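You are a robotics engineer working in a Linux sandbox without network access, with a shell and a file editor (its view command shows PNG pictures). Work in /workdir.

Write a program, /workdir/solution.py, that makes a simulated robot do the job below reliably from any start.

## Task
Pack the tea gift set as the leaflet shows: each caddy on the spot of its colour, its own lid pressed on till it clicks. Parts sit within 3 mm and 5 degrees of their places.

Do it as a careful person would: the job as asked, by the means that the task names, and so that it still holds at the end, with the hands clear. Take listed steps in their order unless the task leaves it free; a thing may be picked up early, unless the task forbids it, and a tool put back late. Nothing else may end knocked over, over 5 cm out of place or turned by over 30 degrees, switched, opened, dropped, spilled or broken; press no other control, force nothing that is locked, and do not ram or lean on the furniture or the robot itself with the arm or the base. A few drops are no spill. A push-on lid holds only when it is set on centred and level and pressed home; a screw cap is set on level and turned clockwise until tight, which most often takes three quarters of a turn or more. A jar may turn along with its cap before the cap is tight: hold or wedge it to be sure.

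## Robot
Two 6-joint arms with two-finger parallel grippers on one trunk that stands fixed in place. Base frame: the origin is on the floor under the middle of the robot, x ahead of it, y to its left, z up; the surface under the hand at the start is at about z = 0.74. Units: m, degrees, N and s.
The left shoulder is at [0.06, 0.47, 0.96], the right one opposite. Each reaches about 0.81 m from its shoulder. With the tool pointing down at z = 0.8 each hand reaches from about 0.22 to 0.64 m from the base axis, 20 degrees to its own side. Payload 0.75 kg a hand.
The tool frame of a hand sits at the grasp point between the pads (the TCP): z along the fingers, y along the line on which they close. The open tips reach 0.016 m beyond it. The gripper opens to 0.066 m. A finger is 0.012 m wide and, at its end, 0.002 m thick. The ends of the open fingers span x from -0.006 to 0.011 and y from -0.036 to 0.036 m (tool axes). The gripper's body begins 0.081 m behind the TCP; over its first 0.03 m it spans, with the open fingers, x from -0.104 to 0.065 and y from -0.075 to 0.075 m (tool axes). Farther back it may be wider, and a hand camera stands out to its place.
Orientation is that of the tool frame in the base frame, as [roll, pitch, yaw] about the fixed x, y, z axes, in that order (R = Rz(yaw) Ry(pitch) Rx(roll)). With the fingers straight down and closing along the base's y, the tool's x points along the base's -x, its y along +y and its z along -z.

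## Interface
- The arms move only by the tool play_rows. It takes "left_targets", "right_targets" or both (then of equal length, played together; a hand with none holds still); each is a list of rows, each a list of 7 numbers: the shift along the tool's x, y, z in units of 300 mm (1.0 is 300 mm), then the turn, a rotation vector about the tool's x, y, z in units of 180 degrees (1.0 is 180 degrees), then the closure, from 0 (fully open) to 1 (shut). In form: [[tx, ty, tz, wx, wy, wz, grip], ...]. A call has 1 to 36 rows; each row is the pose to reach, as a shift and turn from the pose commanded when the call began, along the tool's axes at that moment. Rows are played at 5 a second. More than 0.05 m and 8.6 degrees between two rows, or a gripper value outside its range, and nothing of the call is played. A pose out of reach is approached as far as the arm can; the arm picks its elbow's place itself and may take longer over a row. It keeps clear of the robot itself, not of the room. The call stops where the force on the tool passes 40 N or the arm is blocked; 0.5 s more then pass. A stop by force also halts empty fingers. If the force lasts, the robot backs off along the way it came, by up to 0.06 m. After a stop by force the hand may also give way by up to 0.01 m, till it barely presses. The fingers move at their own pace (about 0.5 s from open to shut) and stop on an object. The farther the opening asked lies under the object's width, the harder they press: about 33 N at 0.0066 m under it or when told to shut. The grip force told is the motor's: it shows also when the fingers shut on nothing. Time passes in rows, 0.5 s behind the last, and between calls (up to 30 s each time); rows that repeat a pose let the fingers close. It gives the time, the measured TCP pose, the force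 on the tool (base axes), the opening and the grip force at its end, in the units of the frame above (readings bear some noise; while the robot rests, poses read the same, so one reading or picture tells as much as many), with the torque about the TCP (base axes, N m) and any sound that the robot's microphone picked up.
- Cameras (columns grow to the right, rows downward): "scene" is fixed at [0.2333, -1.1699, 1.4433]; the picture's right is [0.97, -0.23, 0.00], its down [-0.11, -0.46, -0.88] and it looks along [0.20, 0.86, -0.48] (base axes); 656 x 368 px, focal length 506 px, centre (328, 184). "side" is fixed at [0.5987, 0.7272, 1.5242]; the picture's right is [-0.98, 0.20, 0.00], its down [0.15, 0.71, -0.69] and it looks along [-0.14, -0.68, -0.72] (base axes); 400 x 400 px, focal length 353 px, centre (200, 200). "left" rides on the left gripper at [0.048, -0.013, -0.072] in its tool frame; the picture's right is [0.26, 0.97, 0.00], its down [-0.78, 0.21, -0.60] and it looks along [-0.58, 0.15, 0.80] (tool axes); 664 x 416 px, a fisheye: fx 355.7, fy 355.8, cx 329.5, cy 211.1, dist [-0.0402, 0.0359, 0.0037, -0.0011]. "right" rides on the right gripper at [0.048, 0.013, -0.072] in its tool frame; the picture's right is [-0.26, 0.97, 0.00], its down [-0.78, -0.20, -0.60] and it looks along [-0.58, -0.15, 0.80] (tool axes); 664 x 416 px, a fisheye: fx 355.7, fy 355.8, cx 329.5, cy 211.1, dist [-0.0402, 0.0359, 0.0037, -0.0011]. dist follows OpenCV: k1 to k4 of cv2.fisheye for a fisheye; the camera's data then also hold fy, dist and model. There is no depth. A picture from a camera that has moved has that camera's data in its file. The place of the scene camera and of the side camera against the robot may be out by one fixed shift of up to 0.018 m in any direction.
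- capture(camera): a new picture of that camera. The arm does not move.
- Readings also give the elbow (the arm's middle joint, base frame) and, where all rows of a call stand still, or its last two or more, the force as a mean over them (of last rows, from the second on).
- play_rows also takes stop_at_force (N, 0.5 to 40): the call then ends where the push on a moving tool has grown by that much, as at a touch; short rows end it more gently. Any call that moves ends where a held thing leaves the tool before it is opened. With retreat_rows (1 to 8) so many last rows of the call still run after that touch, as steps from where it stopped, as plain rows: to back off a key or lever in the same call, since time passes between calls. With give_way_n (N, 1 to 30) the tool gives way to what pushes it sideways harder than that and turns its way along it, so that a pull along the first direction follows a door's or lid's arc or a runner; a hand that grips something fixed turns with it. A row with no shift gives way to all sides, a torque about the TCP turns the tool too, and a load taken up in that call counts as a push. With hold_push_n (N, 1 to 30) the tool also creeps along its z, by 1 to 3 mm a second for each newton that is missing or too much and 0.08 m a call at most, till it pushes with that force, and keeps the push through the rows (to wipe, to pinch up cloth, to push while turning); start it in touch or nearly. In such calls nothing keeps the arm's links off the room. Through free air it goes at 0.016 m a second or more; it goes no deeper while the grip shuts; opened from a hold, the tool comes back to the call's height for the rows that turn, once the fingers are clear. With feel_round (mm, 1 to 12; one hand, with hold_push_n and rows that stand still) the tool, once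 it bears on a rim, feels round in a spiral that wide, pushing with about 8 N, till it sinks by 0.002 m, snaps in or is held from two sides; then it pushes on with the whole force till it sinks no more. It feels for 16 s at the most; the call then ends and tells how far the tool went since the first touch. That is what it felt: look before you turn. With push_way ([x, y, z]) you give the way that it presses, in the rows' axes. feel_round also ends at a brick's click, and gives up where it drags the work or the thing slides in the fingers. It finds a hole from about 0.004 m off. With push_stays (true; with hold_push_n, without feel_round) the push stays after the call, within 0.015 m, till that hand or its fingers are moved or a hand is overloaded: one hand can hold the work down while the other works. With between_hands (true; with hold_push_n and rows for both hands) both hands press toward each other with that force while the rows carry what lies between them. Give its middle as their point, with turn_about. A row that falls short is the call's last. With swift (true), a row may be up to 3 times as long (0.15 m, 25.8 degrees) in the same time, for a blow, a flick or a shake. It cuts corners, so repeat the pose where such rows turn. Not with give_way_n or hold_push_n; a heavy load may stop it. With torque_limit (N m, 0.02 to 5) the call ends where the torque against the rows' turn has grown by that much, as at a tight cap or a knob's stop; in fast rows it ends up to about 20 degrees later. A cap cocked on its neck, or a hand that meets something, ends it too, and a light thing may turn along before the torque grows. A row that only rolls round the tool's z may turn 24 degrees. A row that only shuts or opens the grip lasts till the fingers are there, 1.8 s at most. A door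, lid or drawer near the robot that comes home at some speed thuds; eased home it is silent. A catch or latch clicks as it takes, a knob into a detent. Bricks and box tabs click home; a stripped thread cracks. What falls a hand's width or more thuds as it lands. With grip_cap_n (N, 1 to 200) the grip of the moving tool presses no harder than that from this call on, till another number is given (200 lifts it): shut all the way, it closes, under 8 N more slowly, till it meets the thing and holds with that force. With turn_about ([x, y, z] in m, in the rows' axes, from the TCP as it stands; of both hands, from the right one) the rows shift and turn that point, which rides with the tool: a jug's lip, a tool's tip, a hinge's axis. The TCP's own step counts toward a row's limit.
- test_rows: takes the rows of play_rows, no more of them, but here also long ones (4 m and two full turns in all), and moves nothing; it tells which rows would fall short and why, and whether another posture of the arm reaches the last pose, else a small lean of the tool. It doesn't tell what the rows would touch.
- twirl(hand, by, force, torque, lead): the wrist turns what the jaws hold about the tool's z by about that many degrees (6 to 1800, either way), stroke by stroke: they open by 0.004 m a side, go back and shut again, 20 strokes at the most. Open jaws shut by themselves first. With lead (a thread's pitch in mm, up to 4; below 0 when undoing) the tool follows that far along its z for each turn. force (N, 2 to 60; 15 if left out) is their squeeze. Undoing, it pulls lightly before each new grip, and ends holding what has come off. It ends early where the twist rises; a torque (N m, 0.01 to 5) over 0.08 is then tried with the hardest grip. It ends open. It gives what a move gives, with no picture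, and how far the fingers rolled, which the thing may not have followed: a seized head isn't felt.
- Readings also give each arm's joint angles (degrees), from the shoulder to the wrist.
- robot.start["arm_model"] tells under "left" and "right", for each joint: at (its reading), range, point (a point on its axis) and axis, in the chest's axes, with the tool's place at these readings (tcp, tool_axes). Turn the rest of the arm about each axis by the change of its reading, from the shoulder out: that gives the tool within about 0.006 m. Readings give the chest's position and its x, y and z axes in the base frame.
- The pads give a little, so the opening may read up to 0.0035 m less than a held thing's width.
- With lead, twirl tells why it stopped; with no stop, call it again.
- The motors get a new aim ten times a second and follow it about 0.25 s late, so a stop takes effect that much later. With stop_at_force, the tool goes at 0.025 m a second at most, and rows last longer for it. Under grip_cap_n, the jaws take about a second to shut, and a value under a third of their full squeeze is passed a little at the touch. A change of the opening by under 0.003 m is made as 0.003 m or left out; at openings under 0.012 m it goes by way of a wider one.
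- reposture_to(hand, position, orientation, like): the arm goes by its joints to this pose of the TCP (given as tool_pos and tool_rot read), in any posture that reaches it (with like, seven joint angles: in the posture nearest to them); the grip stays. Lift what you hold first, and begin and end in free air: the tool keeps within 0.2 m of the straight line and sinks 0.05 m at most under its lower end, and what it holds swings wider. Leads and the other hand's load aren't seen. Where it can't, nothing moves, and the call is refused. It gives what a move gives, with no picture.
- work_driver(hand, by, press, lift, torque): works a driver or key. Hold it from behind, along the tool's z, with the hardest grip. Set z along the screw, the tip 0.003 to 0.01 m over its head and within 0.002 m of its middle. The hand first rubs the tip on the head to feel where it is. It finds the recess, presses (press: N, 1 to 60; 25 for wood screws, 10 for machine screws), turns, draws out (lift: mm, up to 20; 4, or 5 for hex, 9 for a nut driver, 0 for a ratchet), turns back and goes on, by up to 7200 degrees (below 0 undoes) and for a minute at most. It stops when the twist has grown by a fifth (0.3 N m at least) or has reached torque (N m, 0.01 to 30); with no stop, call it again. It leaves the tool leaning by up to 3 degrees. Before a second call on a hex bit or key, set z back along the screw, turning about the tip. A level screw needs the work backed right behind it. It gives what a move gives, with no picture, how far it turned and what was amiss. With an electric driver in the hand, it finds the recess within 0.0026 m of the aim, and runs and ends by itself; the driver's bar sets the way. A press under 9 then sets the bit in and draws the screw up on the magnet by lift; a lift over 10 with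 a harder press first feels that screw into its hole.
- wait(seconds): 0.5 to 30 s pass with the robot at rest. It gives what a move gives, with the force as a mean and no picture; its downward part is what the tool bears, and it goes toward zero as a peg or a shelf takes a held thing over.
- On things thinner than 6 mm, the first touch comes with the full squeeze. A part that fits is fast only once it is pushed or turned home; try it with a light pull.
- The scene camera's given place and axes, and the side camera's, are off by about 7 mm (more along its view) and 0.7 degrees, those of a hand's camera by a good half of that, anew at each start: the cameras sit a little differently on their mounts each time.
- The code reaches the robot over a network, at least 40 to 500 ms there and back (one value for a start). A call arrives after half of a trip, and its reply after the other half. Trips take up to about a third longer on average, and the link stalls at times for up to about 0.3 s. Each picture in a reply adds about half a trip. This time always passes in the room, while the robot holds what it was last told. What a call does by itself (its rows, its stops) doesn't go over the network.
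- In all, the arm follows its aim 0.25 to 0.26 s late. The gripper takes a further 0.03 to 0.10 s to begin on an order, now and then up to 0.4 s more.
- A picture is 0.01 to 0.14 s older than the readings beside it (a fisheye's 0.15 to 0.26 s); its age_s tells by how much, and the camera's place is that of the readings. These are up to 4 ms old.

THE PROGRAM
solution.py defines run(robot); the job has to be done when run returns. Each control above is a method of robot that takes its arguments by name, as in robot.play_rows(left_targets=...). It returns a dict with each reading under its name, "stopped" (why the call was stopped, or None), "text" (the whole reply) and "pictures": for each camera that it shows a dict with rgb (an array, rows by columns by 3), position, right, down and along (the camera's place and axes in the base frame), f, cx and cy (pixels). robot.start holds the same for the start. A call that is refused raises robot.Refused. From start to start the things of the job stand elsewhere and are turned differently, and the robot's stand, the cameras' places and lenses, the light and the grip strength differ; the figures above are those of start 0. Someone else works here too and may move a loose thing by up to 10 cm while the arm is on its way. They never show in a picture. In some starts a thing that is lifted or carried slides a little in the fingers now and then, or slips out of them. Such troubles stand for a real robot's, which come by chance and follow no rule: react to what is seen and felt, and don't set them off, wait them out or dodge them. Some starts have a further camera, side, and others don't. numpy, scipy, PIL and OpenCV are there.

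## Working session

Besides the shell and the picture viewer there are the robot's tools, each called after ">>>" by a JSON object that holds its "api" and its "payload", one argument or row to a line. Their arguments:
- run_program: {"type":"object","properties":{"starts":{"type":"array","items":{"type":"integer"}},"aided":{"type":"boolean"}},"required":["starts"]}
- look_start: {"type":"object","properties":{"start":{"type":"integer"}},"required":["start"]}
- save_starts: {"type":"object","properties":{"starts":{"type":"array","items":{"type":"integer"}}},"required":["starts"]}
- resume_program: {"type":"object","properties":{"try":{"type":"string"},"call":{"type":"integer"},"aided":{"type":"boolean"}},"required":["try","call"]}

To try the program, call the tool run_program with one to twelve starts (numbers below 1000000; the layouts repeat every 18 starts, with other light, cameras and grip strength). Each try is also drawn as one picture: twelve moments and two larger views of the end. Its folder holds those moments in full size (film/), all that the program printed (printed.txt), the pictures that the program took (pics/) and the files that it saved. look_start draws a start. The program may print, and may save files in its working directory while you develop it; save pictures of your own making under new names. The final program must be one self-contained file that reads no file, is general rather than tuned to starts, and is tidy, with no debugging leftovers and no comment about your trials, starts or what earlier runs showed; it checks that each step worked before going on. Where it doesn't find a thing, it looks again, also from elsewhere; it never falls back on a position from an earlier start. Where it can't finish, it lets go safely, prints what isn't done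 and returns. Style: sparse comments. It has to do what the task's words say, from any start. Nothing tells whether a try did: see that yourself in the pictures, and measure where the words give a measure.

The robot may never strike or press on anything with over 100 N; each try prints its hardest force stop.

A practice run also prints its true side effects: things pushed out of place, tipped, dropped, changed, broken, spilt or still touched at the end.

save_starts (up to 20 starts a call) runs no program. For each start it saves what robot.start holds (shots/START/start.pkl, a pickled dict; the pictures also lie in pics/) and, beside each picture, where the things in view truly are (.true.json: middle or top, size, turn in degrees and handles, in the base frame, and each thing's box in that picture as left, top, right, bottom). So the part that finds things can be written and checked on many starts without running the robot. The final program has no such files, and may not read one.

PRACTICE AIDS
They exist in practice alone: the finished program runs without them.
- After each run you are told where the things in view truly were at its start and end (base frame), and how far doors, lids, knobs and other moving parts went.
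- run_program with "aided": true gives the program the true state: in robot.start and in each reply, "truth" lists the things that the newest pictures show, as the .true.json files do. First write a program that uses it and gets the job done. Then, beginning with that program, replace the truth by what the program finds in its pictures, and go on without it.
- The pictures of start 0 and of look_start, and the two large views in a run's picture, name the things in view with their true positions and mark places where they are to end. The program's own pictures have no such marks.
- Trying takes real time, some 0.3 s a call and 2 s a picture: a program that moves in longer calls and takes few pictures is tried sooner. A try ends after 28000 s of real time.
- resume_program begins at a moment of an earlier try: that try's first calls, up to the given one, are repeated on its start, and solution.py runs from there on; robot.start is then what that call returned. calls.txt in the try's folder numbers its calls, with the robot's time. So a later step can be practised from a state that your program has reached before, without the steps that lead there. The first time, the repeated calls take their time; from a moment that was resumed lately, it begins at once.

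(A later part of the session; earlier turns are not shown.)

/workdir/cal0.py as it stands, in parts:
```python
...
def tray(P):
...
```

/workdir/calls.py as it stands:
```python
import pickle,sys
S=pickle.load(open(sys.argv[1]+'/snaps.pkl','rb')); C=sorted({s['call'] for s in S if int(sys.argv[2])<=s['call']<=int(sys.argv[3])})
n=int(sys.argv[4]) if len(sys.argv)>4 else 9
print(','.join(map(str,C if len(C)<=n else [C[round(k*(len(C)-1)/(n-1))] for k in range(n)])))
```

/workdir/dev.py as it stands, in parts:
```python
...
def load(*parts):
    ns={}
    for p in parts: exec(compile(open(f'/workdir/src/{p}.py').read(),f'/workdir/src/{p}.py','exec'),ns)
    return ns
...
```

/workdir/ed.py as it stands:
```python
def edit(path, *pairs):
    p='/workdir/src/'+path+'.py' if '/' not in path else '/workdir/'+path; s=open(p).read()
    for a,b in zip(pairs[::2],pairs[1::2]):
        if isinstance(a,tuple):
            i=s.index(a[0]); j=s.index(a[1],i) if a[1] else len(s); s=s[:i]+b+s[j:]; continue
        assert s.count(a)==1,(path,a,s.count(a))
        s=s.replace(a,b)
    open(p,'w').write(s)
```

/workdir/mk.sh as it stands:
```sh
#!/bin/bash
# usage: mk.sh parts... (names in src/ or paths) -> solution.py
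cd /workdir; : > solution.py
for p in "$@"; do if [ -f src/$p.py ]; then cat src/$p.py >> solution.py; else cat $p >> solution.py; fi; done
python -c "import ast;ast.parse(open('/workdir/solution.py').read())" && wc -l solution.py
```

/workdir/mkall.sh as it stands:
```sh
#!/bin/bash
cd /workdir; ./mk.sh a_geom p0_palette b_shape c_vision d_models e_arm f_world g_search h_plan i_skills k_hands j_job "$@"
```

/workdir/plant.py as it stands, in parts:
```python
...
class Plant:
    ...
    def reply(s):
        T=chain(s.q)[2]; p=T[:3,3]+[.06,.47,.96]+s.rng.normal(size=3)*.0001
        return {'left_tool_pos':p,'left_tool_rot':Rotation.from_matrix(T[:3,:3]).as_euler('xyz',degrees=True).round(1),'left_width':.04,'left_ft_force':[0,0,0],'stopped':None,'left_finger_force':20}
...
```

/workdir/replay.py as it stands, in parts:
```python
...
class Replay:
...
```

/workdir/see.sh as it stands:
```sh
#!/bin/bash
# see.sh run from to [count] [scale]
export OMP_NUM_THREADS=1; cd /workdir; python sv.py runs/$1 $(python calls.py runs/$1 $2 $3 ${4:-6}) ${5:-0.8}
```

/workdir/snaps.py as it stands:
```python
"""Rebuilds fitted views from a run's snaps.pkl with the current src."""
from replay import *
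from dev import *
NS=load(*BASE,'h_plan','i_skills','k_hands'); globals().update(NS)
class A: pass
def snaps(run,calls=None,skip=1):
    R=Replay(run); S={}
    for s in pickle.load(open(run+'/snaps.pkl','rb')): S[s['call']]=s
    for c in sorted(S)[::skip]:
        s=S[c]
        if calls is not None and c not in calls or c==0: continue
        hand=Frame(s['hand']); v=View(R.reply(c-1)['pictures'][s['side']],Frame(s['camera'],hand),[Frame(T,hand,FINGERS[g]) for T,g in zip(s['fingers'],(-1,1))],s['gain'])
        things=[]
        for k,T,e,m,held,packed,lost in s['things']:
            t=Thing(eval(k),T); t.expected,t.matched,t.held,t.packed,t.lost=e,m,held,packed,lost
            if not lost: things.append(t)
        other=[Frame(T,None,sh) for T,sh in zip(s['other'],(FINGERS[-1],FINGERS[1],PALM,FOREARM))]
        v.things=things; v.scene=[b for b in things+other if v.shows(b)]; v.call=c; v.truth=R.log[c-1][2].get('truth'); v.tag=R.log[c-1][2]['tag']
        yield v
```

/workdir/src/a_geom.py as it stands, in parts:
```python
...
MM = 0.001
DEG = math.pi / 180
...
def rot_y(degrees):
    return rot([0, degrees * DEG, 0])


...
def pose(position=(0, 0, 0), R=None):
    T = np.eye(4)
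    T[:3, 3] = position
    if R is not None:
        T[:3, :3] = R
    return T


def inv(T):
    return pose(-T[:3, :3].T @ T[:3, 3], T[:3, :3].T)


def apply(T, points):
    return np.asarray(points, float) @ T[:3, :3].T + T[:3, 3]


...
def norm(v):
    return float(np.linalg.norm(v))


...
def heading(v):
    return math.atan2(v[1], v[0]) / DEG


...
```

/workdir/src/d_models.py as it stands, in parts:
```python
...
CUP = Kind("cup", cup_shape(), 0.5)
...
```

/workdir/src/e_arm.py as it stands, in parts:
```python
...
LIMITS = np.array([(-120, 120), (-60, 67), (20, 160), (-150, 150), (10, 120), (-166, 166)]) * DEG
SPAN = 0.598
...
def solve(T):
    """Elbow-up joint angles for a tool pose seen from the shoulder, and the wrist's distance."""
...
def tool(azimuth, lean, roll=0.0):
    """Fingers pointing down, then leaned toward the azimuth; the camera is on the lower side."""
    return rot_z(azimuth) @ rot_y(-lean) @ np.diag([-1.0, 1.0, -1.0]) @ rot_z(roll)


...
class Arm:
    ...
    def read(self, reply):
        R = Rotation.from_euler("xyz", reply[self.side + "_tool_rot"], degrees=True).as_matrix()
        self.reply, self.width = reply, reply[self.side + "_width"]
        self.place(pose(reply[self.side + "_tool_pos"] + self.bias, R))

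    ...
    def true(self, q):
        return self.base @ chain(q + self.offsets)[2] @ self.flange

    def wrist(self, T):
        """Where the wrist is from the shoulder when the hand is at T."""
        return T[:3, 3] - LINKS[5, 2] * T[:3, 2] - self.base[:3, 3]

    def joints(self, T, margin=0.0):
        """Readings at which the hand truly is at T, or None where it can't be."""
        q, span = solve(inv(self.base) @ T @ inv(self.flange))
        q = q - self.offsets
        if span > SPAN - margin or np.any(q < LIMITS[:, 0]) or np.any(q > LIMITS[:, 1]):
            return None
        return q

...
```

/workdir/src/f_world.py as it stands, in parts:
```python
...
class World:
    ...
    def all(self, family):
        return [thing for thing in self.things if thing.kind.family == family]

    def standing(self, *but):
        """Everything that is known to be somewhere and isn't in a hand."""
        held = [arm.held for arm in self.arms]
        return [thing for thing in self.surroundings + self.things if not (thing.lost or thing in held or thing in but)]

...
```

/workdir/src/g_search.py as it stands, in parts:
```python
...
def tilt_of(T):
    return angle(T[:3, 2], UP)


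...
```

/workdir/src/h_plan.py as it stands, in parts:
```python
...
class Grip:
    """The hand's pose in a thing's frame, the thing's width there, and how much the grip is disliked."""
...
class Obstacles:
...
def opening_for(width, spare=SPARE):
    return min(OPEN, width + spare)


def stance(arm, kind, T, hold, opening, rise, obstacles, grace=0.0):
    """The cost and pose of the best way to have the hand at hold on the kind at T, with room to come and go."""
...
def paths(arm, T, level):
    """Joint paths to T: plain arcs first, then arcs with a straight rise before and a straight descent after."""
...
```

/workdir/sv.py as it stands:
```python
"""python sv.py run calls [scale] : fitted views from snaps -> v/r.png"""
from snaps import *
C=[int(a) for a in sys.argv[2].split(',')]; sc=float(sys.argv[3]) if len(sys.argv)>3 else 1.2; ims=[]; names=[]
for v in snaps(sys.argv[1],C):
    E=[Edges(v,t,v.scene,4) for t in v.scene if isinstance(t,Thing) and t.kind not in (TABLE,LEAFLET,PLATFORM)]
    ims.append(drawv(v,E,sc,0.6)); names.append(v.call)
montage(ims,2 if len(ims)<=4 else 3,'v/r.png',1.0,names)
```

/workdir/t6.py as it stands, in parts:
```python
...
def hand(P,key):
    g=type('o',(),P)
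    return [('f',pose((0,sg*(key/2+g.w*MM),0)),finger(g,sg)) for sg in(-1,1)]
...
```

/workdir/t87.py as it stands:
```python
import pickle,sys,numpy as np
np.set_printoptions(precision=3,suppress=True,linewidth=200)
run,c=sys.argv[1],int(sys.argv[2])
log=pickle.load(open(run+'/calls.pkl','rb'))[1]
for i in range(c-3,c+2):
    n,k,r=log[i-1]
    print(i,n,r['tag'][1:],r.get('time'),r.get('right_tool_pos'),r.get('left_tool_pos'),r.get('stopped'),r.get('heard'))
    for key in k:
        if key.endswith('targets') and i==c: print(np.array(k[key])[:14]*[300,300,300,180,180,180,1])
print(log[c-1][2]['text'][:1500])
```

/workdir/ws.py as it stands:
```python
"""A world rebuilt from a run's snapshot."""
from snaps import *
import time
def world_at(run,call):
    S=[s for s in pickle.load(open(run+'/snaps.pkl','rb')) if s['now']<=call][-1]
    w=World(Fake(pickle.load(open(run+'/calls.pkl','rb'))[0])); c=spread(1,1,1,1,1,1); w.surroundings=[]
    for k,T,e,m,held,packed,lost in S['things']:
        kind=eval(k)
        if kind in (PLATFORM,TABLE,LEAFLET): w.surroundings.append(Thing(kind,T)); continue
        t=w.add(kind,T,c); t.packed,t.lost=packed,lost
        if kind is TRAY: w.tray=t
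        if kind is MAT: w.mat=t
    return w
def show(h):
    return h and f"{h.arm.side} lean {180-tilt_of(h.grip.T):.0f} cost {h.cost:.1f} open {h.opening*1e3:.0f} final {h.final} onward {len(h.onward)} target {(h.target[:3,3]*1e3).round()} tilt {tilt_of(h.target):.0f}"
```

View /workdir/v/r.png

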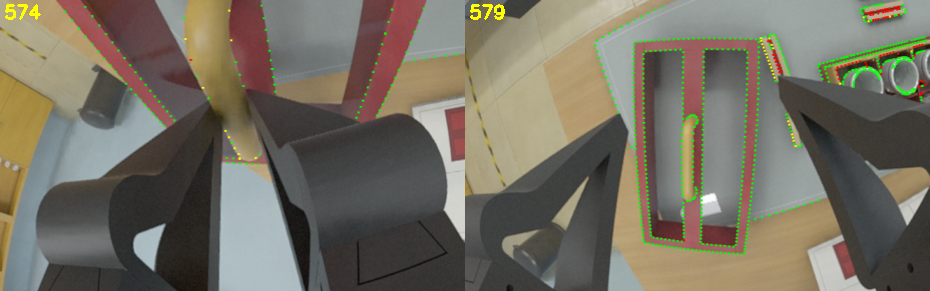

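```bash
cd /workdir; export OMP_NUM_THREADS=1; python t87.py runs/035_start5049 578 2>&1 | grep -i "right" | head -30; cat > t91.py <<'E'
from ws import *
run='runs/035_start5049'
w=world_at(run,579)
R=Replay(run)
rep=R.reply(577)
for a in w.arms: a.read(rep); print(a.side,(a.q/DEG).round(1),a.hand.T[:3,3].round(3), norm(a.wrist(a.hand.T)))
a=w.arms[1] if w.arms[1].side=='right' else w.arms[0]
print(a.joints(a.true(a.q)), a.joints(a.true(a.q),-0.004))
T=pose(a.shoulder+[0.25,0,0.05],tool(0,0))
print(len(list(paths(a,T,False))))
E
python t91.py
```

```text
575 play_rows ('place', 'carry', 'travel') 1224.4 [0.5144, -0.3584, 0.9282] [0.3021, 0.4735, 1.0081] stopped in row 6 (right hand): the held thing left the tool; the commanded pose is now the measured one None
right_tool_pos: [0.4706, -0.2996, 1.0149]
right_tool_rot: [-172.7, -23.5, 170.8]
right_ft_force: [-7.7, -2.6, -2.6]
right_mean force: [-6.6, -2.55, -2.12]
right_moment: [-0.04, -0.15, -0.03]
right_width: 0.066
right_finger_force: 0.1
right_joint angles: [20.4, 36.8, 0.0, 47.1, 5.6, 120.1, 29.8]
right_elbow: [0.2731, -0.391, 1.1651]
right joints allow a turn about the tool's z of: [140.0, -200.0]
left [ -1.6 -20.8 121.3   3.   80.4  -1.4] [0.302 0.474 1.008] 0.34784665043467067
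right [ 20.4  36.6  47.3   5.6 120.   29.8] [ 0.471 -0.3    1.015] 0.5762467693836179
None None
0
```

```bash
cd /workdir; cat src/g_search.py; python - <<'E'
import pickle
s=pickle.load(open('shots/0/start.pkl','rb'))
for j in s['arm_model']['right']['joints'] if 'joints' in s['arm_model']['right'] else [s['arm_model']['right']]: print(j)
E
```

```text
# ---------------------------------------------------------------- finding things

ROOM = np.array([(0.26, -0.68), (0.84, 0.62)])


def lattice(low, high, step):
    return np.stack(np.meshgrid(*(np.arange(a, b, step) for a, b in zip(low, high))), -1).reshape(-1, 2)


def spatial(places, z=0.0):
    return np.column_stack([places, np.full(len(places), z)])


def overhang(mat, places):
    """How far places lie outside the mat, and the outward direction."""
    local = (places - mat.T[:2, 3]) @ mat.T[:2, :2]
    outside = (local - np.clip(local, MAT.shape.low[:2], MAT.shape.high[:2])) @ mat.T[:2, :2].T
    return np.linalg.norm(outside, axis=-1), unit(outside)


def level_poses(places, yaws, z=MAT_Z):
    poses = np.repeat([pose(R=rot_z(yaw)) for yaw in yaws], len(places), 0)
    poses[:, :2, 3], poses[:, 2, 3] = np.tile(places, (len(yaws), 1)), z
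    return poses


def over_tray(tray, places):
    return np.all(np.abs((places - tray.T[:2, 3]) @ tray.T[:2, :2]) < [0.068, 0.134], -1)


def ground(world, places):
    """The height of the table, the mat or the tray's floor."""
    return np.where(overhang(world.mat, places)[0] > 0, TABLE_Z, MAT_Z + FLOOR * MM * over_tray(world.tray, places))


def standing_poses(kind, world, places):
    """Round things on their foot: level, or leaning over the mat's edge."""
    out, direction = overhang(world.mat, places)
    foot = kind.shape.cones[0, 4]
    leaning = (out > 0) & (out < foot)
    tilt = leaning * np.arcsin((MAT_Z - TABLE_Z) / (foot + out))
    poses = level_poses(places, [0], np.where(leaning, MAT_Z - out * np.tan(tilt), ground(world, places)))
    poses[:, :3, :3] = Rotation.from_rotvec(np.cross(UP, spatial(direction)) * tilt[:, None]).as_matrix()
    return poses


def lying_poses(kind, world, places):
    lying = pose(R=rot_y(87 if kind is CUP else 90)) @ pose(-kind.shape.middle)
    yaws = range(0, 360, 20)
    return level_poses(places, yaws, np.tile(ground(world, places), len(yaws)) + 23.7 * MM) @ lying


def tilt_of(T):
    return angle(T[:3, 2], UP)


def aligned(kind, target, T):
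    """The pose that looks the same as target and is nearest to T."""
    if kind.round:
        return pose(target[:3, 3], swing(T[:3, 2], target[:3, 2]) @ T[:3, :3])
    return target if target[:3, 0] @ T[:3, 0] > 0 else target @ pose(R=rot_z(180))


def upturned(kind, T):
    return T @ pose(kind.shape.middle, rot_x(180)) @ pose(-kind.shape.middle)


def can_rest(kind, T):
    """No fall leaves a divider standing on its head."""
    return kind.round or tilt_of(T) < 160


def rest_spread(world, kind, T, across):
    """How uncertain a resting pose is; a thing that stands on flat ground can only be off along it."""
    edge = overhang(world.mat, T[:2, 3] + 0.018 * DIRECTIONS[44:56, :2])[0] if kind.round else np.zeros(1)
    if edge.max() > 0 and edge.min() < 0.013 and tilt_of(T) < 45:
        return spread(across, across, 2.5, 7, 7, 1)
    if tilt_of(T) > 2.5 or (kind is not TRAY and T[2, 3] > ground(world, T[:2, 3]) + 2.5 * MM):
        return spread(across, across, 3, *[8 if kind.round else 4] * 3)
    return spread(across, across, 0.15, 0.1, 0.1, 1 if kind.round else across)


def candidates(world, kind, low, high):
    """Sets of poses in which the kind may rest within a rectangle, the likelier set first."""
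    if kind is TRAY or kind is COVER:
        yield level_poses(lattice(low, high, 0.014), range(-64, 65, 8) if kind is TRAY else range(0, 180, 8))
    elif not kind.round:
        places = lattice(low, high, 0.005)
        yield level_poses(places[overhang(world.mat, places)[0] == 0], range(0, 180, 10))
    else:
        yield standing_poses(kind, world, lattice(low, high, 0.005))
        if kind.family != "lid":
            yield lying_poses(kind, world, lattice(low, high, 0.009))


def tumbled_poses(kind, views, low, high):
    """Poses of any tilt and height that the views bear out, bred in niches so that they stay varied; the best first."""
    count, shape = int(5e5 * np.prod(high - low)), kind.shape
    middles = RANDOM.uniform((*low, TABLE_Z), (*high, MAT_Z + 0.065 + kind.height / 2), (count, 3))
    turns = Rotation.random(count, RANDOM)
    if kind is COVER:
        turns = Rotation.from_rotvec(turns.as_rotvec() * [0.15, 0.15, 1])
    for step in (12, 8, 6, 4, 3, 2, 0):
        poses = np.tile(np.eye(4), (len(middles), 1, 1))
        poses[:, :3, :3], poses[:, :3, 3] = turns.as_matrix(), middles - turns.apply(shape.middle)
        possible = (poses[:, 2, :3] @ shape.skin(1).T).min(1) + poses[:, 2, 3] > TABLE_Z - 4 * MM
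        possible &= (poses[:, 2, 2] > 0.85) | (kind is not COVER)
        order = np.argsort(np.where(possible, -agreement(views, shape, poses, 1 + step // 3, 400), 1))[:5000]
        niches = np.column_stack([np.round(middles[order] / 0.04), (poses[order, :3, 2] @ DIRECTIONS[::3].T).argmax(1)])
        best = order[np.sort(np.unique(niches, axis=0, return_index=True)[1])[:120]]
        steps = RANDOM.normal(size=(len(best) * 50, 6)) * np.tile(np.linspace(0, step, 50), len(best))[:, None]
        middles = middles[best.repeat(50)] + steps[:, :3] * MM
        turns = Rotation.from_rotvec(steps[:, 3:] * 2 * DEG) * turns[best.repeat(50)]
    return poses[best]


def sharpen(views, kind, T):
    """The best-fitting level pose in the close neighbourhood of T."""
    for step in (3 * MM, 1.2 * MM):
        near = level_poses(lattice((-2, -2), (3, 3), 1) * [2 * step, step], np.arange(-3, 4) * step * 500, 0)
        T = T @ near[agreement(views, kind.shape, T @ near).argmax()]
    return T


def taken(points, others):
    """Which points lie within other things."""
    inside = np.zeros(len(points), bool)
    for other in others:
        if other.kind not in (TABLE, MAT, TRAY, *HOLDERS.values()):
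            inside |= other.shape.distance(apply(inv(other.world), points)) < 6 * MM
    return inside


def lacks_holder(world, kind, T):
    """Whether a divider at T stands on the mat, as only a holder lets it, and no holder is known there."""
    standing = kind in HOLDERS and tilt_of(T) < 3 and abs(T[2, 3] - MAT_Z) < 3 * MM
    return standing and all(norm(holder.T[:3, 3] - T[:3, 3]) > 0.03 for holder in world.all("holder"))


def settle_in(world, kind, views, T):
    """Fits the kind to the views from near T; gives the share of its edges that they show, and the pose."""
    thing = Thing(kind, T if kind.round else sharpen(views, kind, T))
    showing = [view for view in views if view.shows(thing) and norm(view.eye - thing.centre) < 0.5]
    reach = min(22, 3 + 1.8 / min([norm(view.eye - thing.centre) for view in showing], default=1))
    bodies = [thing, Frame(pose(), thing, HOLDERS[kind].shape)] if lacks_holder(world, kind, T) else [thing]
    scene = bodies + world.standing()
    if kind is TRAY:
        # The tray is sought before the camera's tilt and height are known.
        edges, _ = fit(showing, [thing], {thing: 30}, [thing], spread(15, 15, 20, 5, 5, 5))
    else:
        edges, _ = fit(showing, scene, dict.fromkeys(bodies, reach), [thing], rest_spread(world, kind, thing.T, 4))
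    if kind.round and tilt_of(thing.T) < 45 and overhang(world.mat, thing.T[:2, 3])[0] > 0:
        thing.T = standing_poses(kind, world, thing.T[None, :2, 3])[0]
        edges, _ = fit(showing, scene, {thing: 5}, [thing], spread(2, 2, 1, 3, 3, 1))
    return sum(edge.matched(1.8) for edge in edges) / (sum(edge.expected for edge in edges) + 15), thing.T


def likeliest(kind, views, T):
    """The kind's colour variant that the views bear out best at T."""
    variants = next((kinds.values() for kinds in (CADDIES, CLOSED, LIDS) if kind in kinds.values()), [kind])
    return max(variants, key=lambda variant: agreement(views, variant.shape, T[None])[0])


def sightings(world, kind, views, count, low, high, tumbled=False):
    """Up to count poses within a rectangle at which both colours and edges show a thing of the kind, the best first."""
    found = []

    def try_out(T, handicap=0.0):
        share, T = settle_in(world, kind, views, T if can_rest(kind, T) else upturned(kind, T))
        colours = agreement(views, kind.shape, T[None])[0]
        if (colours > 0.05 or kind not in HOLDERS) and likeliest(kind, views, T) is kind:
            found.append((share + colours - handicap, share, T))

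    def enough(least):
        return sum(share > least for _, share, _ in found) >= count

    def vacant(poses):
        return poses[~taken(poses[:, :3, :3] @ kind.shape.middle + poses[:, :3, 3], world.standing())]

    for poses in map(vacant, candidates(world, kind, low, high)):
        if len(poses) > 5000:
            poses = poses[np.argsort(-agreement(views, kind.shape, poses, 6))[:4000]]
        middles, scores = poses[:, :3, :3] @ kind.shape.middle + poses[:, :3, 3], agreement(views, kind.shape, poses)
        for _ in range(2 * count + 2):
            if np.any(scores > 0.005) and not enough(0.8):
                best = scores.argmax()
                scores[np.linalg.norm(middles - middles[best], axis=1) < 0.03] = -1
                try_out(poses[best])
        if enough(0.72):
            break
    if tumbled and not enough(0.8):
        for T in vacant(tumbled_poses(kind, views, low, high))[:12]:
            try_out(T, 0.08)
    if tumbled and found and kind in HOLDERS:
        for shift, turned in itertools.product((0, -0.02, 0.02), (True, False)):
            T = max(found, key=lambda f: f[0])[2] @ pose([shift, 0, 0])
            try_out(upturned(kind, T) if turned else T, 0.08)
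    best = []
    for _, share, T in sorted(found, key=lambda f: -f[0]):
        apart = all(norm(apply(T, kind.shape.middle) - apply(other, kind.shape.middle)) > 0.03 for other in best)
        if apart and share > (0.45 if world.tray else 0.7):
            best.append(T)
    return best[:count]
{'at': [52.66, 19.94, 0.0, 76.46, 0.0, 84.54, 52.42], 'range': [[-175.0, 175.0], [-104.0, 70.0], [0.0, 0.0], [2.0, 178.0], [-175.0, 175.0], [-105.0, 126.0], [-175.0, 175.0]], 'point': [[0.06, -0.47, -0.048], [0.06, -0.47, 0.0], [0.06, -0.47, 0.0], [0.156, -0.3441, 0.2617], [0.2765, -0.1861, 0.2394], [0.3368, -0.1071, 0.2283], [0.3358, -0.1085, 0.1235]], 'axis': [[0.0, 0.0, 1.0], [-0.7951, 0.6065, 0.0], [0.0, 0.0, 0.0], [-0.7951, 0.6065, 0.0], [0.6027, 0.7901, -0.1114], [-0.7951, 0.6065, -0.0001], [-0.0099, -0.0131, -0.9999]], 'slides': [False, False, False, False, False, False, False], 'tcp': [0.3349, -0.1097, 0.0286], 'tool_axes': [[-1.0, -0.0035, 0.0092], [-0.0036, 0.9999, -0.0131], [-0.0091, -0.0131, -0.9999]]}
```

```bash
cd /workdir; cat exp/drop.py; ./see.sh 035_start5046 518 584 9 0.55
```

```text
# ---- dev only: lets go of chosen things in transit, to practise picking them up again
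_K = (START // 18) % 10 if 900 <= START < 2000 or 4000 <= START < 5000 else -1
if 4000 <= START < 5000:
    _ENDED = set()
    def _ends_only(r, b, res, *a):
        ends = {k: v for k, v in r.here.items() if abs(k[1].T[2, 1]) > .99}
        if r.thing.kind.round and ends and r.thing not in _ENDED: r.here = ends; say('DROP ends only', len(ends))
    wrap(Routes, '__init__', after=_ends_only)
    wrap(Handler, 'pick', after=lambda w, b, r, th, hop: abs(hop.grip.T[2, 1]) > .99 and _ENDED.add(th))
_RNG = np.random.default_rng(START)
_STEPS = {0: [0], 1: [2, 3], 2: [4], 3: [5], 4: [0, 1, 2], 5: [0, 1, 4], 6: [0, 1], 7: [2, 3], 8: [4]}.get(_K, range(6))
_PLAN = {0: {'long divider': [0]}, 6: {'short divider': [0, 2]},  1: {'lid': [0, 2, 4], 'caddy': [2]}, 2: {'cup': [0, 3, 6]}, 3: {'cover': [0, 2]},
         4: {'caddy': [0, 2, 5]}, 9: {'cover': [0]}, 5: {'cup': [0, 3]}}.get(_K, {})
_COUNT, _ARMED = collections.Counter(), []
_FLIP = {7: ['lid'], 8: ['cup']}.get(_K, [])
_grips = grips_for
def grips_for(kind, tumbled=False):
    G = _grips(kind, tumbled)
    for g in G:
        if _FLIP and kind.family == _FLIP[0]: g.cost = abs(180 - tilt_of(g.T) - 47) / 10 + 3 * (g.T[0, 2] < 0)
    return G
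def _flip_pose(w, arm):
    P, room = free_places(w, arm.held); P = P[room > .04]; O = []; ob = Obstacles(w.standing()); skin = hand_skin(OPEN)
    for _ in range(120000):
        T = arm.true(_RNG.uniform(LIMITS[:, 0] + .05, LIMITS[:, 1] - .05) * [.5, 1, 1, 1, 1, 1])
        if T[2, 3] < MAT_Z + .16 and tilt_of(T @ arm.held.T) > 112 and np.linalg.norm(P[:, :2] - T[:2, 3], axis=1).min() < .025 and ob.slack(T, *skin) > .01: O.append((T[2, 3] - tilt_of(T @ arm.held.T) / 1000, T))
    say('flip poses', len(O))
    return next((T for _, T in sorted(O, key=lambda o: o[0]) if way_to(arm, T, w.obstacles(arm))), None)
def _trim(w, b, r):
    w.steps = [w.steps[k] for k in _STEPS]
    if _K in (7, 8): w.steps = [[s[START % 4]] for s in w.steps]
wrap(Packer, 'read_tray', after=_trim)
def _arm_drop(w, arm, target, rise):
    f = arm.held.kind.family
    if _FLIP and f == _FLIP[0]:
        _FLIP.clear()
        T = _flip_pose(w, arm)
        if T is not None:
            w.travel(arm, T); say('DROP flipped', tilt_of(arm.held.world)); arm.jaws(OPEN); arm.jaws(OPEN); must(False, 'dev drop')
    if _COUNT[f] in _PLAN.get(f, []): _ARMED[:] = [arm]
    _COUNT[f] += 1
wrap(Handler, 'carry', before=_arm_drop)
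_getattr = Rec.__getattr__
def _dropping(s, n):
    call = _getattr(s, n)
    if n != 'play_rows' or not _ARMED: return call
    def play(**k):
        arm = _ARMED[0]; key = arm.side + '_targets'
        if key not in k or not arm.held: return call(**k)
        _ARMED.clear(); rows = k[key]; r = int(_RNG.integers(5, max(6, min(20, len(rows) - 3))))
        if _K == 9: r = int(_RNG.integers(len(rows) - 13, len(rows) - 4))
        rows = [row[:6] + [closure(arm.width + 0.012) if i >= r else row[6]] for i, row in enumerate(rows[:r + 3])]
        rep = call(**{key: rows}); say('DROP', arm.held.kind.name, 'row', r, 'of', len(k[key]), 'at', (np.array(rep[arm.side + '_tool_pos']) * 1e3).round())
        s.log[-1][2]['stopped'] = 'dev drop'
        return {**rep, 'stopped': 'dev drop'}
    return play
Rec.__getattr__ = _dropping
wrap(Handler, 'hand_over', before=lambda w, g, grips: say('HAND OVER', g.held.kind.name), after=lambda w, b, r, *a: say(' handed over'))
wrap(Handler, 'set_aside', before=lambda w, a: say('SET ASIDE', a.held.kind.name))
wrap(Packer, 'make_room', before=lambda w, th: say('MAKE ROOM', th.kind.name))
wrap(Scout, 'discover', after=lambda w, b, r, *a, **k: say(' truth', [(t['name'][:9], *np.round(np.array(t['centre']) * 1e3).astype(int).tolist(), t['tilt']) for t in REC.truth or [] if t['tilt'] > 25 and 'lid' in t['name'] or t['tilt'] > 3 and 'div' in t['name'] or t['tilt'] > 25]))
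if 3000 <= START < 3100:
    _WHEN = [('long divider', 0), ('short divider', 1), ('caddy', 2), ('lid', 1), ('cup', 2), ('cover', 0)][START % 6]
    _SEEN = collections.Counter()
    def _shift_belief(w, arm, target, rise):
        f = arm.held.kind.family
        if (f, _SEEN[f]) == _WHEN:
            a = _RNG.uniform(0, 6.3); d = _RNG.uniform(.012, .03 if START % 6 > 1 else .08); move = pose([d * math.cos(a), d * math.sin(a), 0])
            for t in w.things:
                if t is w.tray or t.packed: t.T = move @ t.T
            say('DROP belief shifted', (move[:2, 3] * 1e3).round())
        _SEEN[f] += 1
    wrap(Handler, 'carry', before=_shift_belief)
if 3100 <= START < 3200:
    _HOMES = {}
    def _offset_places(w, b, r):
        for place in w.steps[2] + w.steps[4][::2]:
            a = _RNG.uniform(0, 6.3); _HOMES[place] = place.T
            place.T = shifted(place.T, _RNG.uniform(2.8, 4) * MM * np.array([math.cos(a), math.sin(a), 0]))
    def _restore_places(w):
        if _HOMES and [p.kind for p in w.unfilled()] == [COVER]:
            for place, T in _HOMES.items(): place.T = T
            _HOMES.clear(); say('DROP places restored')
    wrap(Packer, 'read_tray', after=_offset_places)
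    wrap(Packer, 'audit', before=_restore_places)
```

View /workdir/v/r.png

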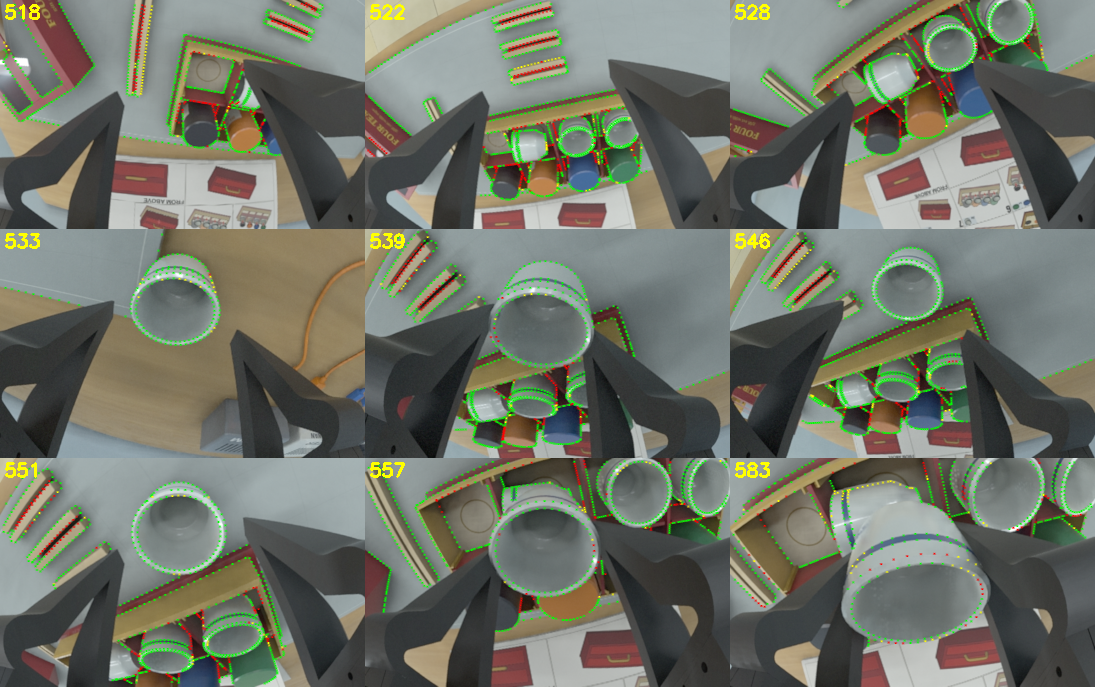

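```bash
cd /workdir; export OMP_NUM_THREADS=1; python - <<'E'
from ed import edit
edit('e_arm', '''        """Readings at which the hand truly is at T, or None where it can't be."""
        q, span = solve(inv(self.base) @ T @ inv(self.flange))
        q = q - self.offsets
        if span > SPAN - margin or np.any(q < LIMITS[:, 0]) or np.any(q > LIMITS[:, 1]):
''', '''        """Readings at which the hand truly is at T, or None where that leaves no margin to the arm's limits."""
        q, span = solve(inv(self.base) @ T @ inv(self.flange))
        q = q - self.offsets
        if span > SPAN - margin or np.any(q < LIMITS[:, 0] + 4 * margin) or np.any(q > LIMITS[:, 1] - 4 * margin):
''')
edit('h_plan', '''        if np.all((path > LIMITS[:, 0]) & (path < LIMITS[:, 1])) or not lift:
            yield list(path)
''', '''        yield list(np.clip(path, *LIMITS.T))
''', '''    here = arm.true(arm.q)
    for rises''', '''    here = arm.true(np.clip(arm.q, *LIMITS.T))
    for rises''')
E
./mkall.sh exp/log.py; python t91.py; grep -h -B6 -A1 "doesn't go in" runs/035*/dev.txt | cut -c1-170 | head -90
```

```text
2617 solution.py
left [ -1.6 -20.8 121.3   3.   80.4  -1.4] [0.302 0.474 1.008] 0.34784665043467067
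right [ 20.4  36.6  47.3   5.6 120.   29.8] [ 0.471 -0.3    1.015] 0.5762467693836179
None [0.3554 0.6392 0.8261 0.0979 2.0946 0.5204]
20
[59 150s]  hold 91/93 moved [0. 0. 0. 0. 0. 0.] w 2.0 
[62 166s]  vantage left long divider True [367.  46. 910.]
[63 166s]  hold 148/169 moved [-0. -0.  1.  0.  0.  0.] w 2.0 
[64 168s]   settle 1 [ 0.6 -0.9] [-0.1  0.1  0.1]
[65 168s]  hold 143/163 moved [-1.2 -0.  -0.9 -0.  -0.1 -0. ] w 2.0 
[67 171s]  hold 105/121 moved [-0.8 -0.  -0.4 -0.  -0.8  0. ] w 2.0 
[67 171s] TROUBLE the long divider doesn't go in
[68 173s]   settle 1 [1.  0.7] [-0.  -0.1  0.4]
--
[86 228s]  hold 97/100 moved [0. 0. 0. 0. 0. 0.] w 2.1 
[89 245s]  vantage left short divider True [597. 108. 901.]
[90 245s]  hold 93/98 moved [-0.   0.1  1.4 -0.1  0.1  0. ] w 2.1 
[92 249s]   settle 2 [0.8 0.1] [0.3 0.4 0.1]
[93 249s]  hold 86/88 moved [-1.3  0.  -1.1 -0.  -0.4  0. ] w 2.1 
[95 252s]  hold 73/87 moved [ 0.3 -0.   0.5  0.   0.5  0. ] w 2.1 
[95 252s] TROUBLE the short divider doesn't go in
[96 254s]   settle 1 [1.4 2. ] [0.2 0.4 0. ]
--
[56 169s]  hold 130/132 moved [0. 0. 0. 0. 0. 0.] w 1.9 
[58 184s]  vantage left long divider True [423. -48. 898.]
[59 184s]  hold 166/172 moved [-0.4  0.   1.1 -0.  -0.1 -0. ] w 1.9 
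[61 188s]   settle 2 [0.8 1.4] [-0.1  0.1  0.1]
[62 188s]  hold 166/168 moved [-0.2  0.  -1.3 -0.  -0.1 -0. ] w 1.9 
[64 192s]  hold 119/121 moved [ 0.3  0.   0.3 -0.   0.1  0. ] w 1.9 
[64 192s] TROUBLE the long divider doesn't go in
[65 195s]   settle 1 [ 0.7 -0.3] [0.  0.1 0.3]
--
[56 149s]  hold 94/94 moved [0. 0. 0. 0. 0. 0.] w 1.8 
[59 164s]  vantage left long divider True [411.  38. 902.]
[60 164s]  hold 159/161 moved [ 0.7  0.1  1.8 -0.1  0.3 -0.1] w 1.8 
[62 168s]   settle 2 [0.6 1.5] [-0.   0.1  0.2]
[63 168s]  hold 155/159 moved [-0.9  0.1 -1.5 -0.  -0.3 -0.1] w 1.8 
[65 171s]  hold 149/154 moved [-0.1  0.1 -0.4 -0.1 -0.2 -0. ] w 1.8 
[65 171s] TROUBLE the long divider doesn't go in
[66 174s]   settle 1 [ 1.6 -0.4] [-0.1 -0.2  0.1]
--
[132 307s]  hold 103/103 moved [0. 0. 0. 0. 0. 0.] w 2.0 
[134 319s]  vantage left short divider True [553.  62. 895.]
[135 319s]  hold 55/63 moved [ 1.7 -0.   2.6  0.   3.2 -0. ] w 2.0 
[137 322s]   settle 2 [0.7 1. ] [-0.5 -0.  -0.1]
[138 322s]  hold 62/97 moved [-0.4 -0.  -0.5  0.  -0.2 -0. ] w 2.0 
[140 325s]  hold 74/88 moved [-0.8  0.  -1.3 -0.  -1.4  0. ] w 2.0 
[140 325s] TROUBLE the short divider doesn't go in
[141 327s]   settle 1 [0.9 0.1] [ 0.1  0.3 -0.2]
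--
[88 228s]  hold 169/189 moved [ 1.6  0.4  2.2 -0.1  0.5 -0.1] w 1.9 
[90 231s]   settle 2 [0.8 0.3] [-0.2 -0.3  0.1]
[91 231s]  hold 173/194 moved [-1.9  0.2 -1.1 -0.1 -0.3 -0.1] w 1.9 
[94 236s]   settle 3 [0.6 1.2] [-0.2 -0.2  0.2]
[95 236s]  hold 182/202 moved [ 0.   0.2  0.1 -0.1  0.1 -0. ] w 1.9 
[97 239s]  hold 174/186 moved [-1.9 -0.3 -1.7  0.1 -1.1  0.1] w 1.9 
[97 239s] TROUBLE the long divider doesn't go in
[98 242s]   settle 1 [0.6 4.9] [ 0.2 -0.7  0.1]
```

```bash
cd /workdir; for p in 030 031 032 033 034 035; do echo -n "$p: runs $(ls -d runs/${p}_* | wc -l) "; grep -h "TROUBLE" runs/${p}_*/dev.txt | sed 's/^\[[^]]*\] TROUBLE //' | grep "go in\|jams\|caught" | sort | uniq -c | tr '\n' ';'; echo; done; cat exp/log.py | head -120
```

```text
030: runs 12       6 the long divider doesn't go in;      1 the short divider doesn't go in;      1 the short divider has caught on something;
031: runs 10       1 the short divider doesn't go in;
032: runs 12       1 the long divider doesn't go in;      1 the short divider doesn't go in;
033: runs 12 
034: runs 8       1 the long divider doesn't go in;
035: runs 12       4 the long divider doesn't go in;      2 the short divider doesn't go in;


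# ---- dev only
import pickle, os, re, time, traceback
np.set_printoptions(precision=1, suppress=True, linewidth=200)
START = int((re.findall(r'start(\d+)', os.getcwd()) or [0])[-1])
import sys
def tag(name):
    f=sys._getframe(2); N=[]
    while f: N.append(f.f_code.co_name); f=f.f_back
    return (name,*[n for n in N[::-1] if n in ('survey','search','pick','place','recover','inspect','watch','travel','settle','jaws','check_hold','carry','line_up','press','rest','release','withdraw','park','sync','sits','vantage','audit')])
class Rec:
    def __init__(s, r): s.r, s.start, s.log, s.truth, s.t = r, r.start, [], {}, 0
    def __getattr__(s, n):
        def call(**k):
            try: rep = getattr(s.r, n)(**k)
            except s.r.Refused as e:
                say('REFUSED', n, e); raise
            s.log.append((n, k, {**rep, 'tag': tag(n), 'pictures': {c: {a: b for a, b in p.items() if a != 'rgb'} for c, p in (rep.get('pictures') or {}).items()}}))
            s.t = rep.get('time', s.t)
            if rep.get('truth'): s.truth = rep['truth']
            if rep.get('stopped'): say('STOP', n, rep['stopped'])
            extra = [l for l in rep['text'].split('\n') if not re.match(r'\s*(time|stops so far|left[_ ]|right[_ ]|chest|picture|truth|(left|right) joints allow|$)', l)]
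            if extra and n != 'capture': say('TEXT', ' | '.join(extra)[:160])
            return rep
        return call if n != 'Refused' else s.r.Refused
OUT = open('dev.txt', 'w') if 'NOFILE' not in globals() else None
def say(*a):
    line = f'[{POS.i if "POS" in globals() else len(REC.log)} {REC.t:.0f}s] ' + ' '.join(map(str, a))
    if OUT: OUT.write(line + '\n'); OUT.flush()
    else: print(line)
def mmdeg(g): return np.r_[g[:3] / MM, g[3:] / DEG].round(1)
def wrap(cls, name, after=None, before=None):
    f = getattr(cls, name)
    def g(self, *a, **k):
        b = before(self, *a, **k) if before else None
        try: r = f(self, *a, **k)
        except Trouble as e:
            pass
            raise
        if after: after(self, b, r, *a, **k)
        return r
    setattr(cls, name, g)
def truth_gap(w, th):
    C = [t for t in REC.truth or [] if all(x in t['name'] for x in th.kind.name.split()) and ('lid' in t['name']) == (th.kind.family == 'lid')]
    if not C: return ''
    o = w.tray.T[:3, 3] + 0; true = np.array([.54 + .05 * round((o[0] - .54) / .05), -.02 + .05 * round((o[1] + .02) / .05), MAT_Z])
    c = apply(inv(w.tray.T), th.centre) + true; t = min(C, key=lambda t: norm(t['centre'] - c))
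    return f"est-true {((c - t['centre']) / MM).round(1)} tilt {tilt_of(th.world):.1f}/{t['tilt']}"
def held_state(w, b, r, arm):
    th = arm.held; say(' hold', f'{th.matched}/{th.expected}', 'moved', mmdeg(gap(th.T, b)), f'w {arm.width * 1e3:.1f}', truth_gap(w, th))
def released(w, b, r, arm, target, *a):
    say(' released', f'{b.matched}/{b.expected}', 'off', mmdeg(gap(b.T, aligned(b.kind, target.world, b.T))), truth_gap(w, b))
wrap(Handler, 'pick', before=lambda w, th, hop: say('PICK', th.kind.name, hop.arm.side, f'lean {180 - tilt_of(hop.grip.T):.0f} x {hop.grip.T[0, 3] * 1e3:.0f} cost {hop.cost:.1f}', 'HANDOVER' * bool(hop.onward), f'open {hop.opening * 1e3:.0f} tilt {tilt_of(th.T):.0f}', 'final' if hop.final else f'relay {(hop.target[:3, 3] * 1e3).round()}', 'at', (th.centre * 1e3).round(), 'q', (hop.arm.joints(hop.hand) / DEG).round()))
wrap(Handler, 'watch', before=lambda w, arm, th: th.T, after=lambda w, b, r, arm, th: say(' watch', f'{th.matched}/{th.expected}', 'moved', mmdeg(gap(th.T, b)), truth_gap(w, th)))
wrap(Handler, 'check_hold', before=lambda w, arm: arm.held.T, after=held_state)
wrap(Handler, 'release', before=lambda w, arm, *a: arm.held, after=released)
wrap(Handler, 'grasp', before=lambda w, arm, th, wd: sys._getframe(2).f_code.co_name == 'release' and say('ADJUST', th.kind.name, f'{th.matched}/{th.expected}', mmdeg(gap(th.T, aligned(th.kind, sys._getframe(2).f_locals['target'].world, th.T)))[:3], truth_gap(w, th)))
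wrap(Packer, 'read_tray', after=lambda w, b, r: say('MAT', mmdeg(gap(w.mat.T, w.tray.T @ pose([-.055, 0, 0]))), w.colours, 'worst', sorted([(truth_gap(w, t), t.kind.name) for t in w.things if t.kind in w.wanted and truth_gap(w, t)], key=lambda e: -max(abs(float(x)) for x in re.findall(r'-?[\d.]+', e[0].split('[')[1].split(']')[0])))[:3]))
wrap(Packer, 'finish', before=lambda w: say('FINISH', 'MB', __import__('resource').getrusage(0).ru_maxrss // 1024, 'unfilled', [p.kind.name for p in w.unfilled()], 'failures', sum(p.failures for s in w.steps for p in s), 'lag', [((a.lag - LAG) / DEG).round(1).tolist() for a in w.arms], 'tray moved', w.tray and mmdeg(gap(w.tray.T, w.mat.T @ pose([.055, 0, 0])))))
wrap(Packer, 'sits', after=lambda w, b, r, th, goal: say('SITS' if r else 'NOT SEATED', th.kind.name, np.array(misplacement(th, goal)) * [1e3, 1e3, 1], f'{th.matched}/{th.expected}', truth_gap(w, th)))
_must = must
def must(c, o):
    if not c: say('TROUBLE', o)
    _must(c, o)
wrap(Scout, 'discover', before=lambda w, *a, **k: (set(t for t in w.things if not t.lost), time.process_time()), after=lambda w, b, r, *a, **k: say('FOUND', [(t.kind.name[:8], *(t.centre[:2] * 1e3).round().astype(int).tolist(), round(tilt_of(t.T))) for t in w.things if t not in b[0] and not t.lost and t.kind in w.wanted], 'missing', [k.name for k in w.missing()], f'{time.process_time() - b[1]:.0f}s'))
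wrap(Arm, 'settle', before=lambda a, *x, **k: len(REC.log), after=lambda a, b, r, T, *x, **k: say('  settle', len(REC.log) - b, np.array(a.miss(T)) / MM, mmdeg(gap(a.hand.T, T))[3:]))
wrap(Scout, 'vantage', after=lambda w, b, r, arm, th: say(' vantage', arm.side, th.kind.name, r, (arm.hand.T[:3, 3] * 1e3).round()))
wrap(Packer, 'audit', after=lambda w, b, r: say('AUDIT', [(p.kind.name[:7], round(misplacement(p.thing, p)[0] * 1e3, 1), f'{p.thing.matched}/{p.thing.expected}') for s in w.steps for p in s if p.thing in w.things]))
wrap(Arm, 'press', after=lambda a, b, r, T, F, p: say('  press', F, mmdeg(gap(a.hand.T, T)), 'F', a.reply.get(a.side + '_mean force'), 'q', (a.q / DEG).round()))
wrap(Arm, 'rest', before=lambda a: a.hand.T, after=lambda a, b, r: say('  rest', mmdeg(gap(a.hand.T, b))))
wrap(Arm, 'jaws', before=lambda a, o: a.hand.T, after=lambda a, b, r, o: say('  jaws', f'{o * 1e3:.0f} -> {a.width * 1e3:.1f}', a.reply[a.side + '_finger_force'], mmdeg(gap(a.hand.T, b))))
_work = Packer.work
def work(w):
    try: _work(w)
    except Trouble: raise
    except Exception:
        say('CRASH', ' / '.join(l.strip() for l in traceback.format_exc().split('\n') if 'File' in l or l[:1] not in ' ')[-700:]); raise
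Packer.work = work
_run = run
def run(robot):
    global REC
    REC = Rec(robot)
    try: _run(REC)
    except Exception:
        say('CRASH', ' / '.join(l.strip() for l in traceback.format_exc().split('\n') if 'File' in l or l[:1] not in ' ')[-700:]); print('CRASH')
    finally:
        if OUT: pickle.dump((robot.start, REC.log), open('calls.pkl', 'wb')); pickle.dump(SNAPS, open('snaps.pkl', 'wb'))
SNAPS = []
def kind_key(th):
    return next((k for k, v in globals().items() if v is th.kind), None) or next(f'{n}[{k!r}]' if n != 'HOLDERS' else f'HOLDERS[{"LONG" if k is LONG else "SHORT"}]' for n in ('CADDIES', 'CLOSED', 'LIDS', 'HOLDERS') for k, v in globals()[n].items() if v is th.kind)
def snap(w, b, r, view):
    if not hasattr(view, 'call'): return
    held = [a.held for a in w.arms]
    SNAPS.append(dict(call=view.call, now=POS.i if 'POS' in globals() else len(REC.log), side=view.arm.side, gain=view.gain, camera=view.frame.T, hand=view.frame.parent.T, fingers=[f.T for f in view.fingers],
                      other=[f.world for f in view.arm.mate.body()], things=[(kind_key(t), t.world, t.expected, t.matched, t in held, bool(t.packed), t.lost) for t in w.surroundings + w.things]))
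wrap(World, 'learn', after=snap)
wrap(World, 'view', after=lambda w, b, r, *a: setattr(r, 'call', POS.i if 'POS' in globals() else len(REC.log)))
wrap(Scout, 'follow_tray', before=lambda w, v: (w.tray.T, w.tray.matched, w.tray.expected), after=lambda w, b, r, v: w.tray.T is not b[0] and say('TRAY', b[1:], mmdeg(gap(w.tray.T, b[0]))))
```

```bash
cd /workdir; export OMP_NUM_THREADS=1; cat t83.py; cat > t92.py <<'E'
from ws import *
import sys
w=world_at('runs/035_start5046',528)
cups=[t for t in w.things if t.kind is CUP]
for c in cups: print((apply(inv(w.tray.T),c.centre)*1e3).round(1), round(tilt_of(c.T)), c.packed, round(heading(c.T[:3,2])))
c=[c for c in cups if tilt_of(c.T)>45][0]
ob=Obstacles(w.standing(c))
def G():
    out={}
    for up in (9,11,13):
        for lean in (70,90,110,-70):
            out['side',up,lean]=Grip(tool(0,lean),(-up*np.sign(lean),0,25),49,1,False)
    for up in (10,12,14,16):
        for roll in (90,-90):
            for lean in (0,20,-20): out['ends',up,roll,lean]=Grip(tool(0,90,roll)@rot_y(lean),(-up,0,23.4),46.8,2,False)
    return out
for k,g in G().items():
  row=[]
  for spare in (16,10,6,4):
    for grace in (0,1,2.5):
        row.append(sum(stance(a,CUP,c.T,g.T,opening_for(g.width,spare*MM),.042,ob,grace*MM)[1] is not None for a in w.arms))
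  print(k,row)
E
python t92.py
```

```text
from ws import *
import sys
for run in sys.argv[1:]:
    log=pickle.load(open(run+'/calls.pkl','rb'))[1]; S=pickle.load(open(run+'/snaps.pkl','rb'))
    aud=[s for s in S if 'audit' in log[s['call']-1][2]['tag']][-1]
    w=world_at(run,aud['now']); line=f'{run[9:]} {(w.tray.T[:2,3]*1e3).round()}'
    for th in w.things:
        if th.kind in CLOSED.values() or th.kind is CUP:
            e=apply(inv(w.tray.T),th.T[:3,3]); goal=w.tray.T@pose([.033*np.sign(e[0]),(np.floor(e[1]/.066)+.5)*.066,.008])
            for spare in (SPARE,6*MM):
                r=Routes(w,th,goal,0,spare); h=r.best()
                if h: break
            line+=f' | {th.kind.name[:3]} '+(f'{len(r.here)} z{apply(h.grip.T,TIP)[:,2].min()*1e3:.0f} o{h.opening*1e3:.0f}{"" if h.final else " RELAY"}' if h else 'NONE')
    print(line,flush=True)
[-33.5  33.4  31.4] 0 True -8
[-33.   99.   31.4] 0 True -11
[-25.6 -38.2  31.2] 87 False -96
[ 77.7 470.5  16.8] 5 False 100
('side', 9, 70) [0, 0, 1, 0, 0, 0, 0, 0, 1, 0, 1, 1]
('side', 9, 90) [0, 0, 0, 0, 0, 1, 1, 1, 1, 1, 1, 1]
('side', 9, 110) [0, 0, 0, 0, 0, 1, 0, 1, 1, 0, 1, 1]
('side', 9, -70) [0, 0, 1, 0, 0, 0, 0, 0, 1, 0, 1, 1]
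('side', 11, 70) [0, 0, 0, 0, 0, 1, 0, 0, 1, 0, 1, 1]
('side', 11, 90) [0, 0, 1, 0, 1, 1, 1, 1, 1, 1, 1, 1]
('side', 11, 110) [0, 0, 0, 0, 0, 1, 1, 1, 1, 1, 1, 1]
('side', 11, -70) [0, 0, 0, 0, 0, 1, 0, 1, 1, 0, 1, 1]
('side', 13, 70) [0, 0, 0, 0, 1, 1, 1, 1, 1, 1, 1, 1]
('side', 13, 90) [0, 0, 1, 0, 1, 1, 1, 1, 1, 1, 1, 1]
('side', 13, 110) [0, 0, 1, 0, 1, 1, 1, 1, 1, 1, 1, 1]
('side', 13, -70) [0, 0, 0, 0, 1, 1, 1, 1, 1, 1, 1, 1]
('ends', 10, 90, 0) [0, 1, 1, 0, 0, 1, 0, 0, 1, 0, 0, 1]
('ends', 10, 90, 20) [0, 1, 1, 0, 0, 1, 0, 0, 1, 0, 0, 1]
('ends', 10, 90, -20) [0, 1, 1, 0, 0, 1, 0, 0, 1, 0, 0, 1]
('ends', 10, -90, 0) [0, 1, 1, 0, 0, 1, 0, 0, 1, 0, 0, 1]
('ends', 10, -90, 20) [0, 1, 1, 0, 0, 1, 0, 0, 1, 0, 0, 1]
('ends', 10, -90, -20) [0, 1, 1, 0, 0, 1, 0, 0, 1, 0, 0, 1]
('ends', 12, 90, 0) [1, 1, 1, 0, 1, 1, 0, 1, 1, 0, 1, 1]
('ends', 12, 90, 20) [0, 1, 1, 0, 0, 1, 0, 0, 1, 0, 1, 1]
('ends', 12, 90, -20) [0, 1, 1, 0, 0, 1, 0, 0, 1, 0, 0, 1]
('ends', 12, -90, 0) [1, 1, 1, 0, 1, 1, 0, 1, 1, 0, 1, 1]
('ends', 12, -90, 20) [0, 1, 1, 0, 0, 1, 0, 0, 1, 0, 0, 1]
('ends', 12, -90, -20) [1, 1, 1, 0, 0, 1, 0, 0, 1, 0, 1, 1]
('ends', 14, 90, 0) [1, 1, 1, 1, 1, 1, 1, 1, 1, 1, 1, 1]
('ends', 14, 90, 20) [1, 1, 1, 1, 1, 1, 1, 1, 1, 1, 1, 1]
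('ends', 14, 90, -20) [1, 1, 1, 1, 1, 1, 1, 1, 1, 1, 1, 1]
('ends', 14, -90, 0) [1, 1, 1, 1, 1, 1, 1, 1, 1, 1, 1, 1]
('ends', 14, -90, 20) [1, 1, 1, 1, 1, 1, 1, 1, 1, 1, 1, 1]
('ends', 14, -90, -20) [1, 1, 1, 1, 1, 1, 1, 1, 1, 1, 1, 1]
('ends', 16, 90, 0) [1, 1, 1, 1, 1, 1, 1, 1, 1, 1, 1, 1]
('ends', 16, 90, 20) [1, 1, 1, 1, 1, 1, 1, 1, 1, 1, 1, 1]
('ends', 16, 90, -20) [1, 1, 1, 1, 1, 1, 1, 1, 1, 1, 1, 1]
('ends', 16, -90, 0) [1, 1, 1, 1, 1, 1, 1, 1, 1, 1, 1, 1]
('ends', 16, -90, 20) [1, 1, 1, 1, 1, 1, 1, 1, 1, 1, 1, 1]
('ends', 16, -90, -20) [1, 1, 1, 1, 1, 1, 1, 1, 1, 1, 1, 1]
```

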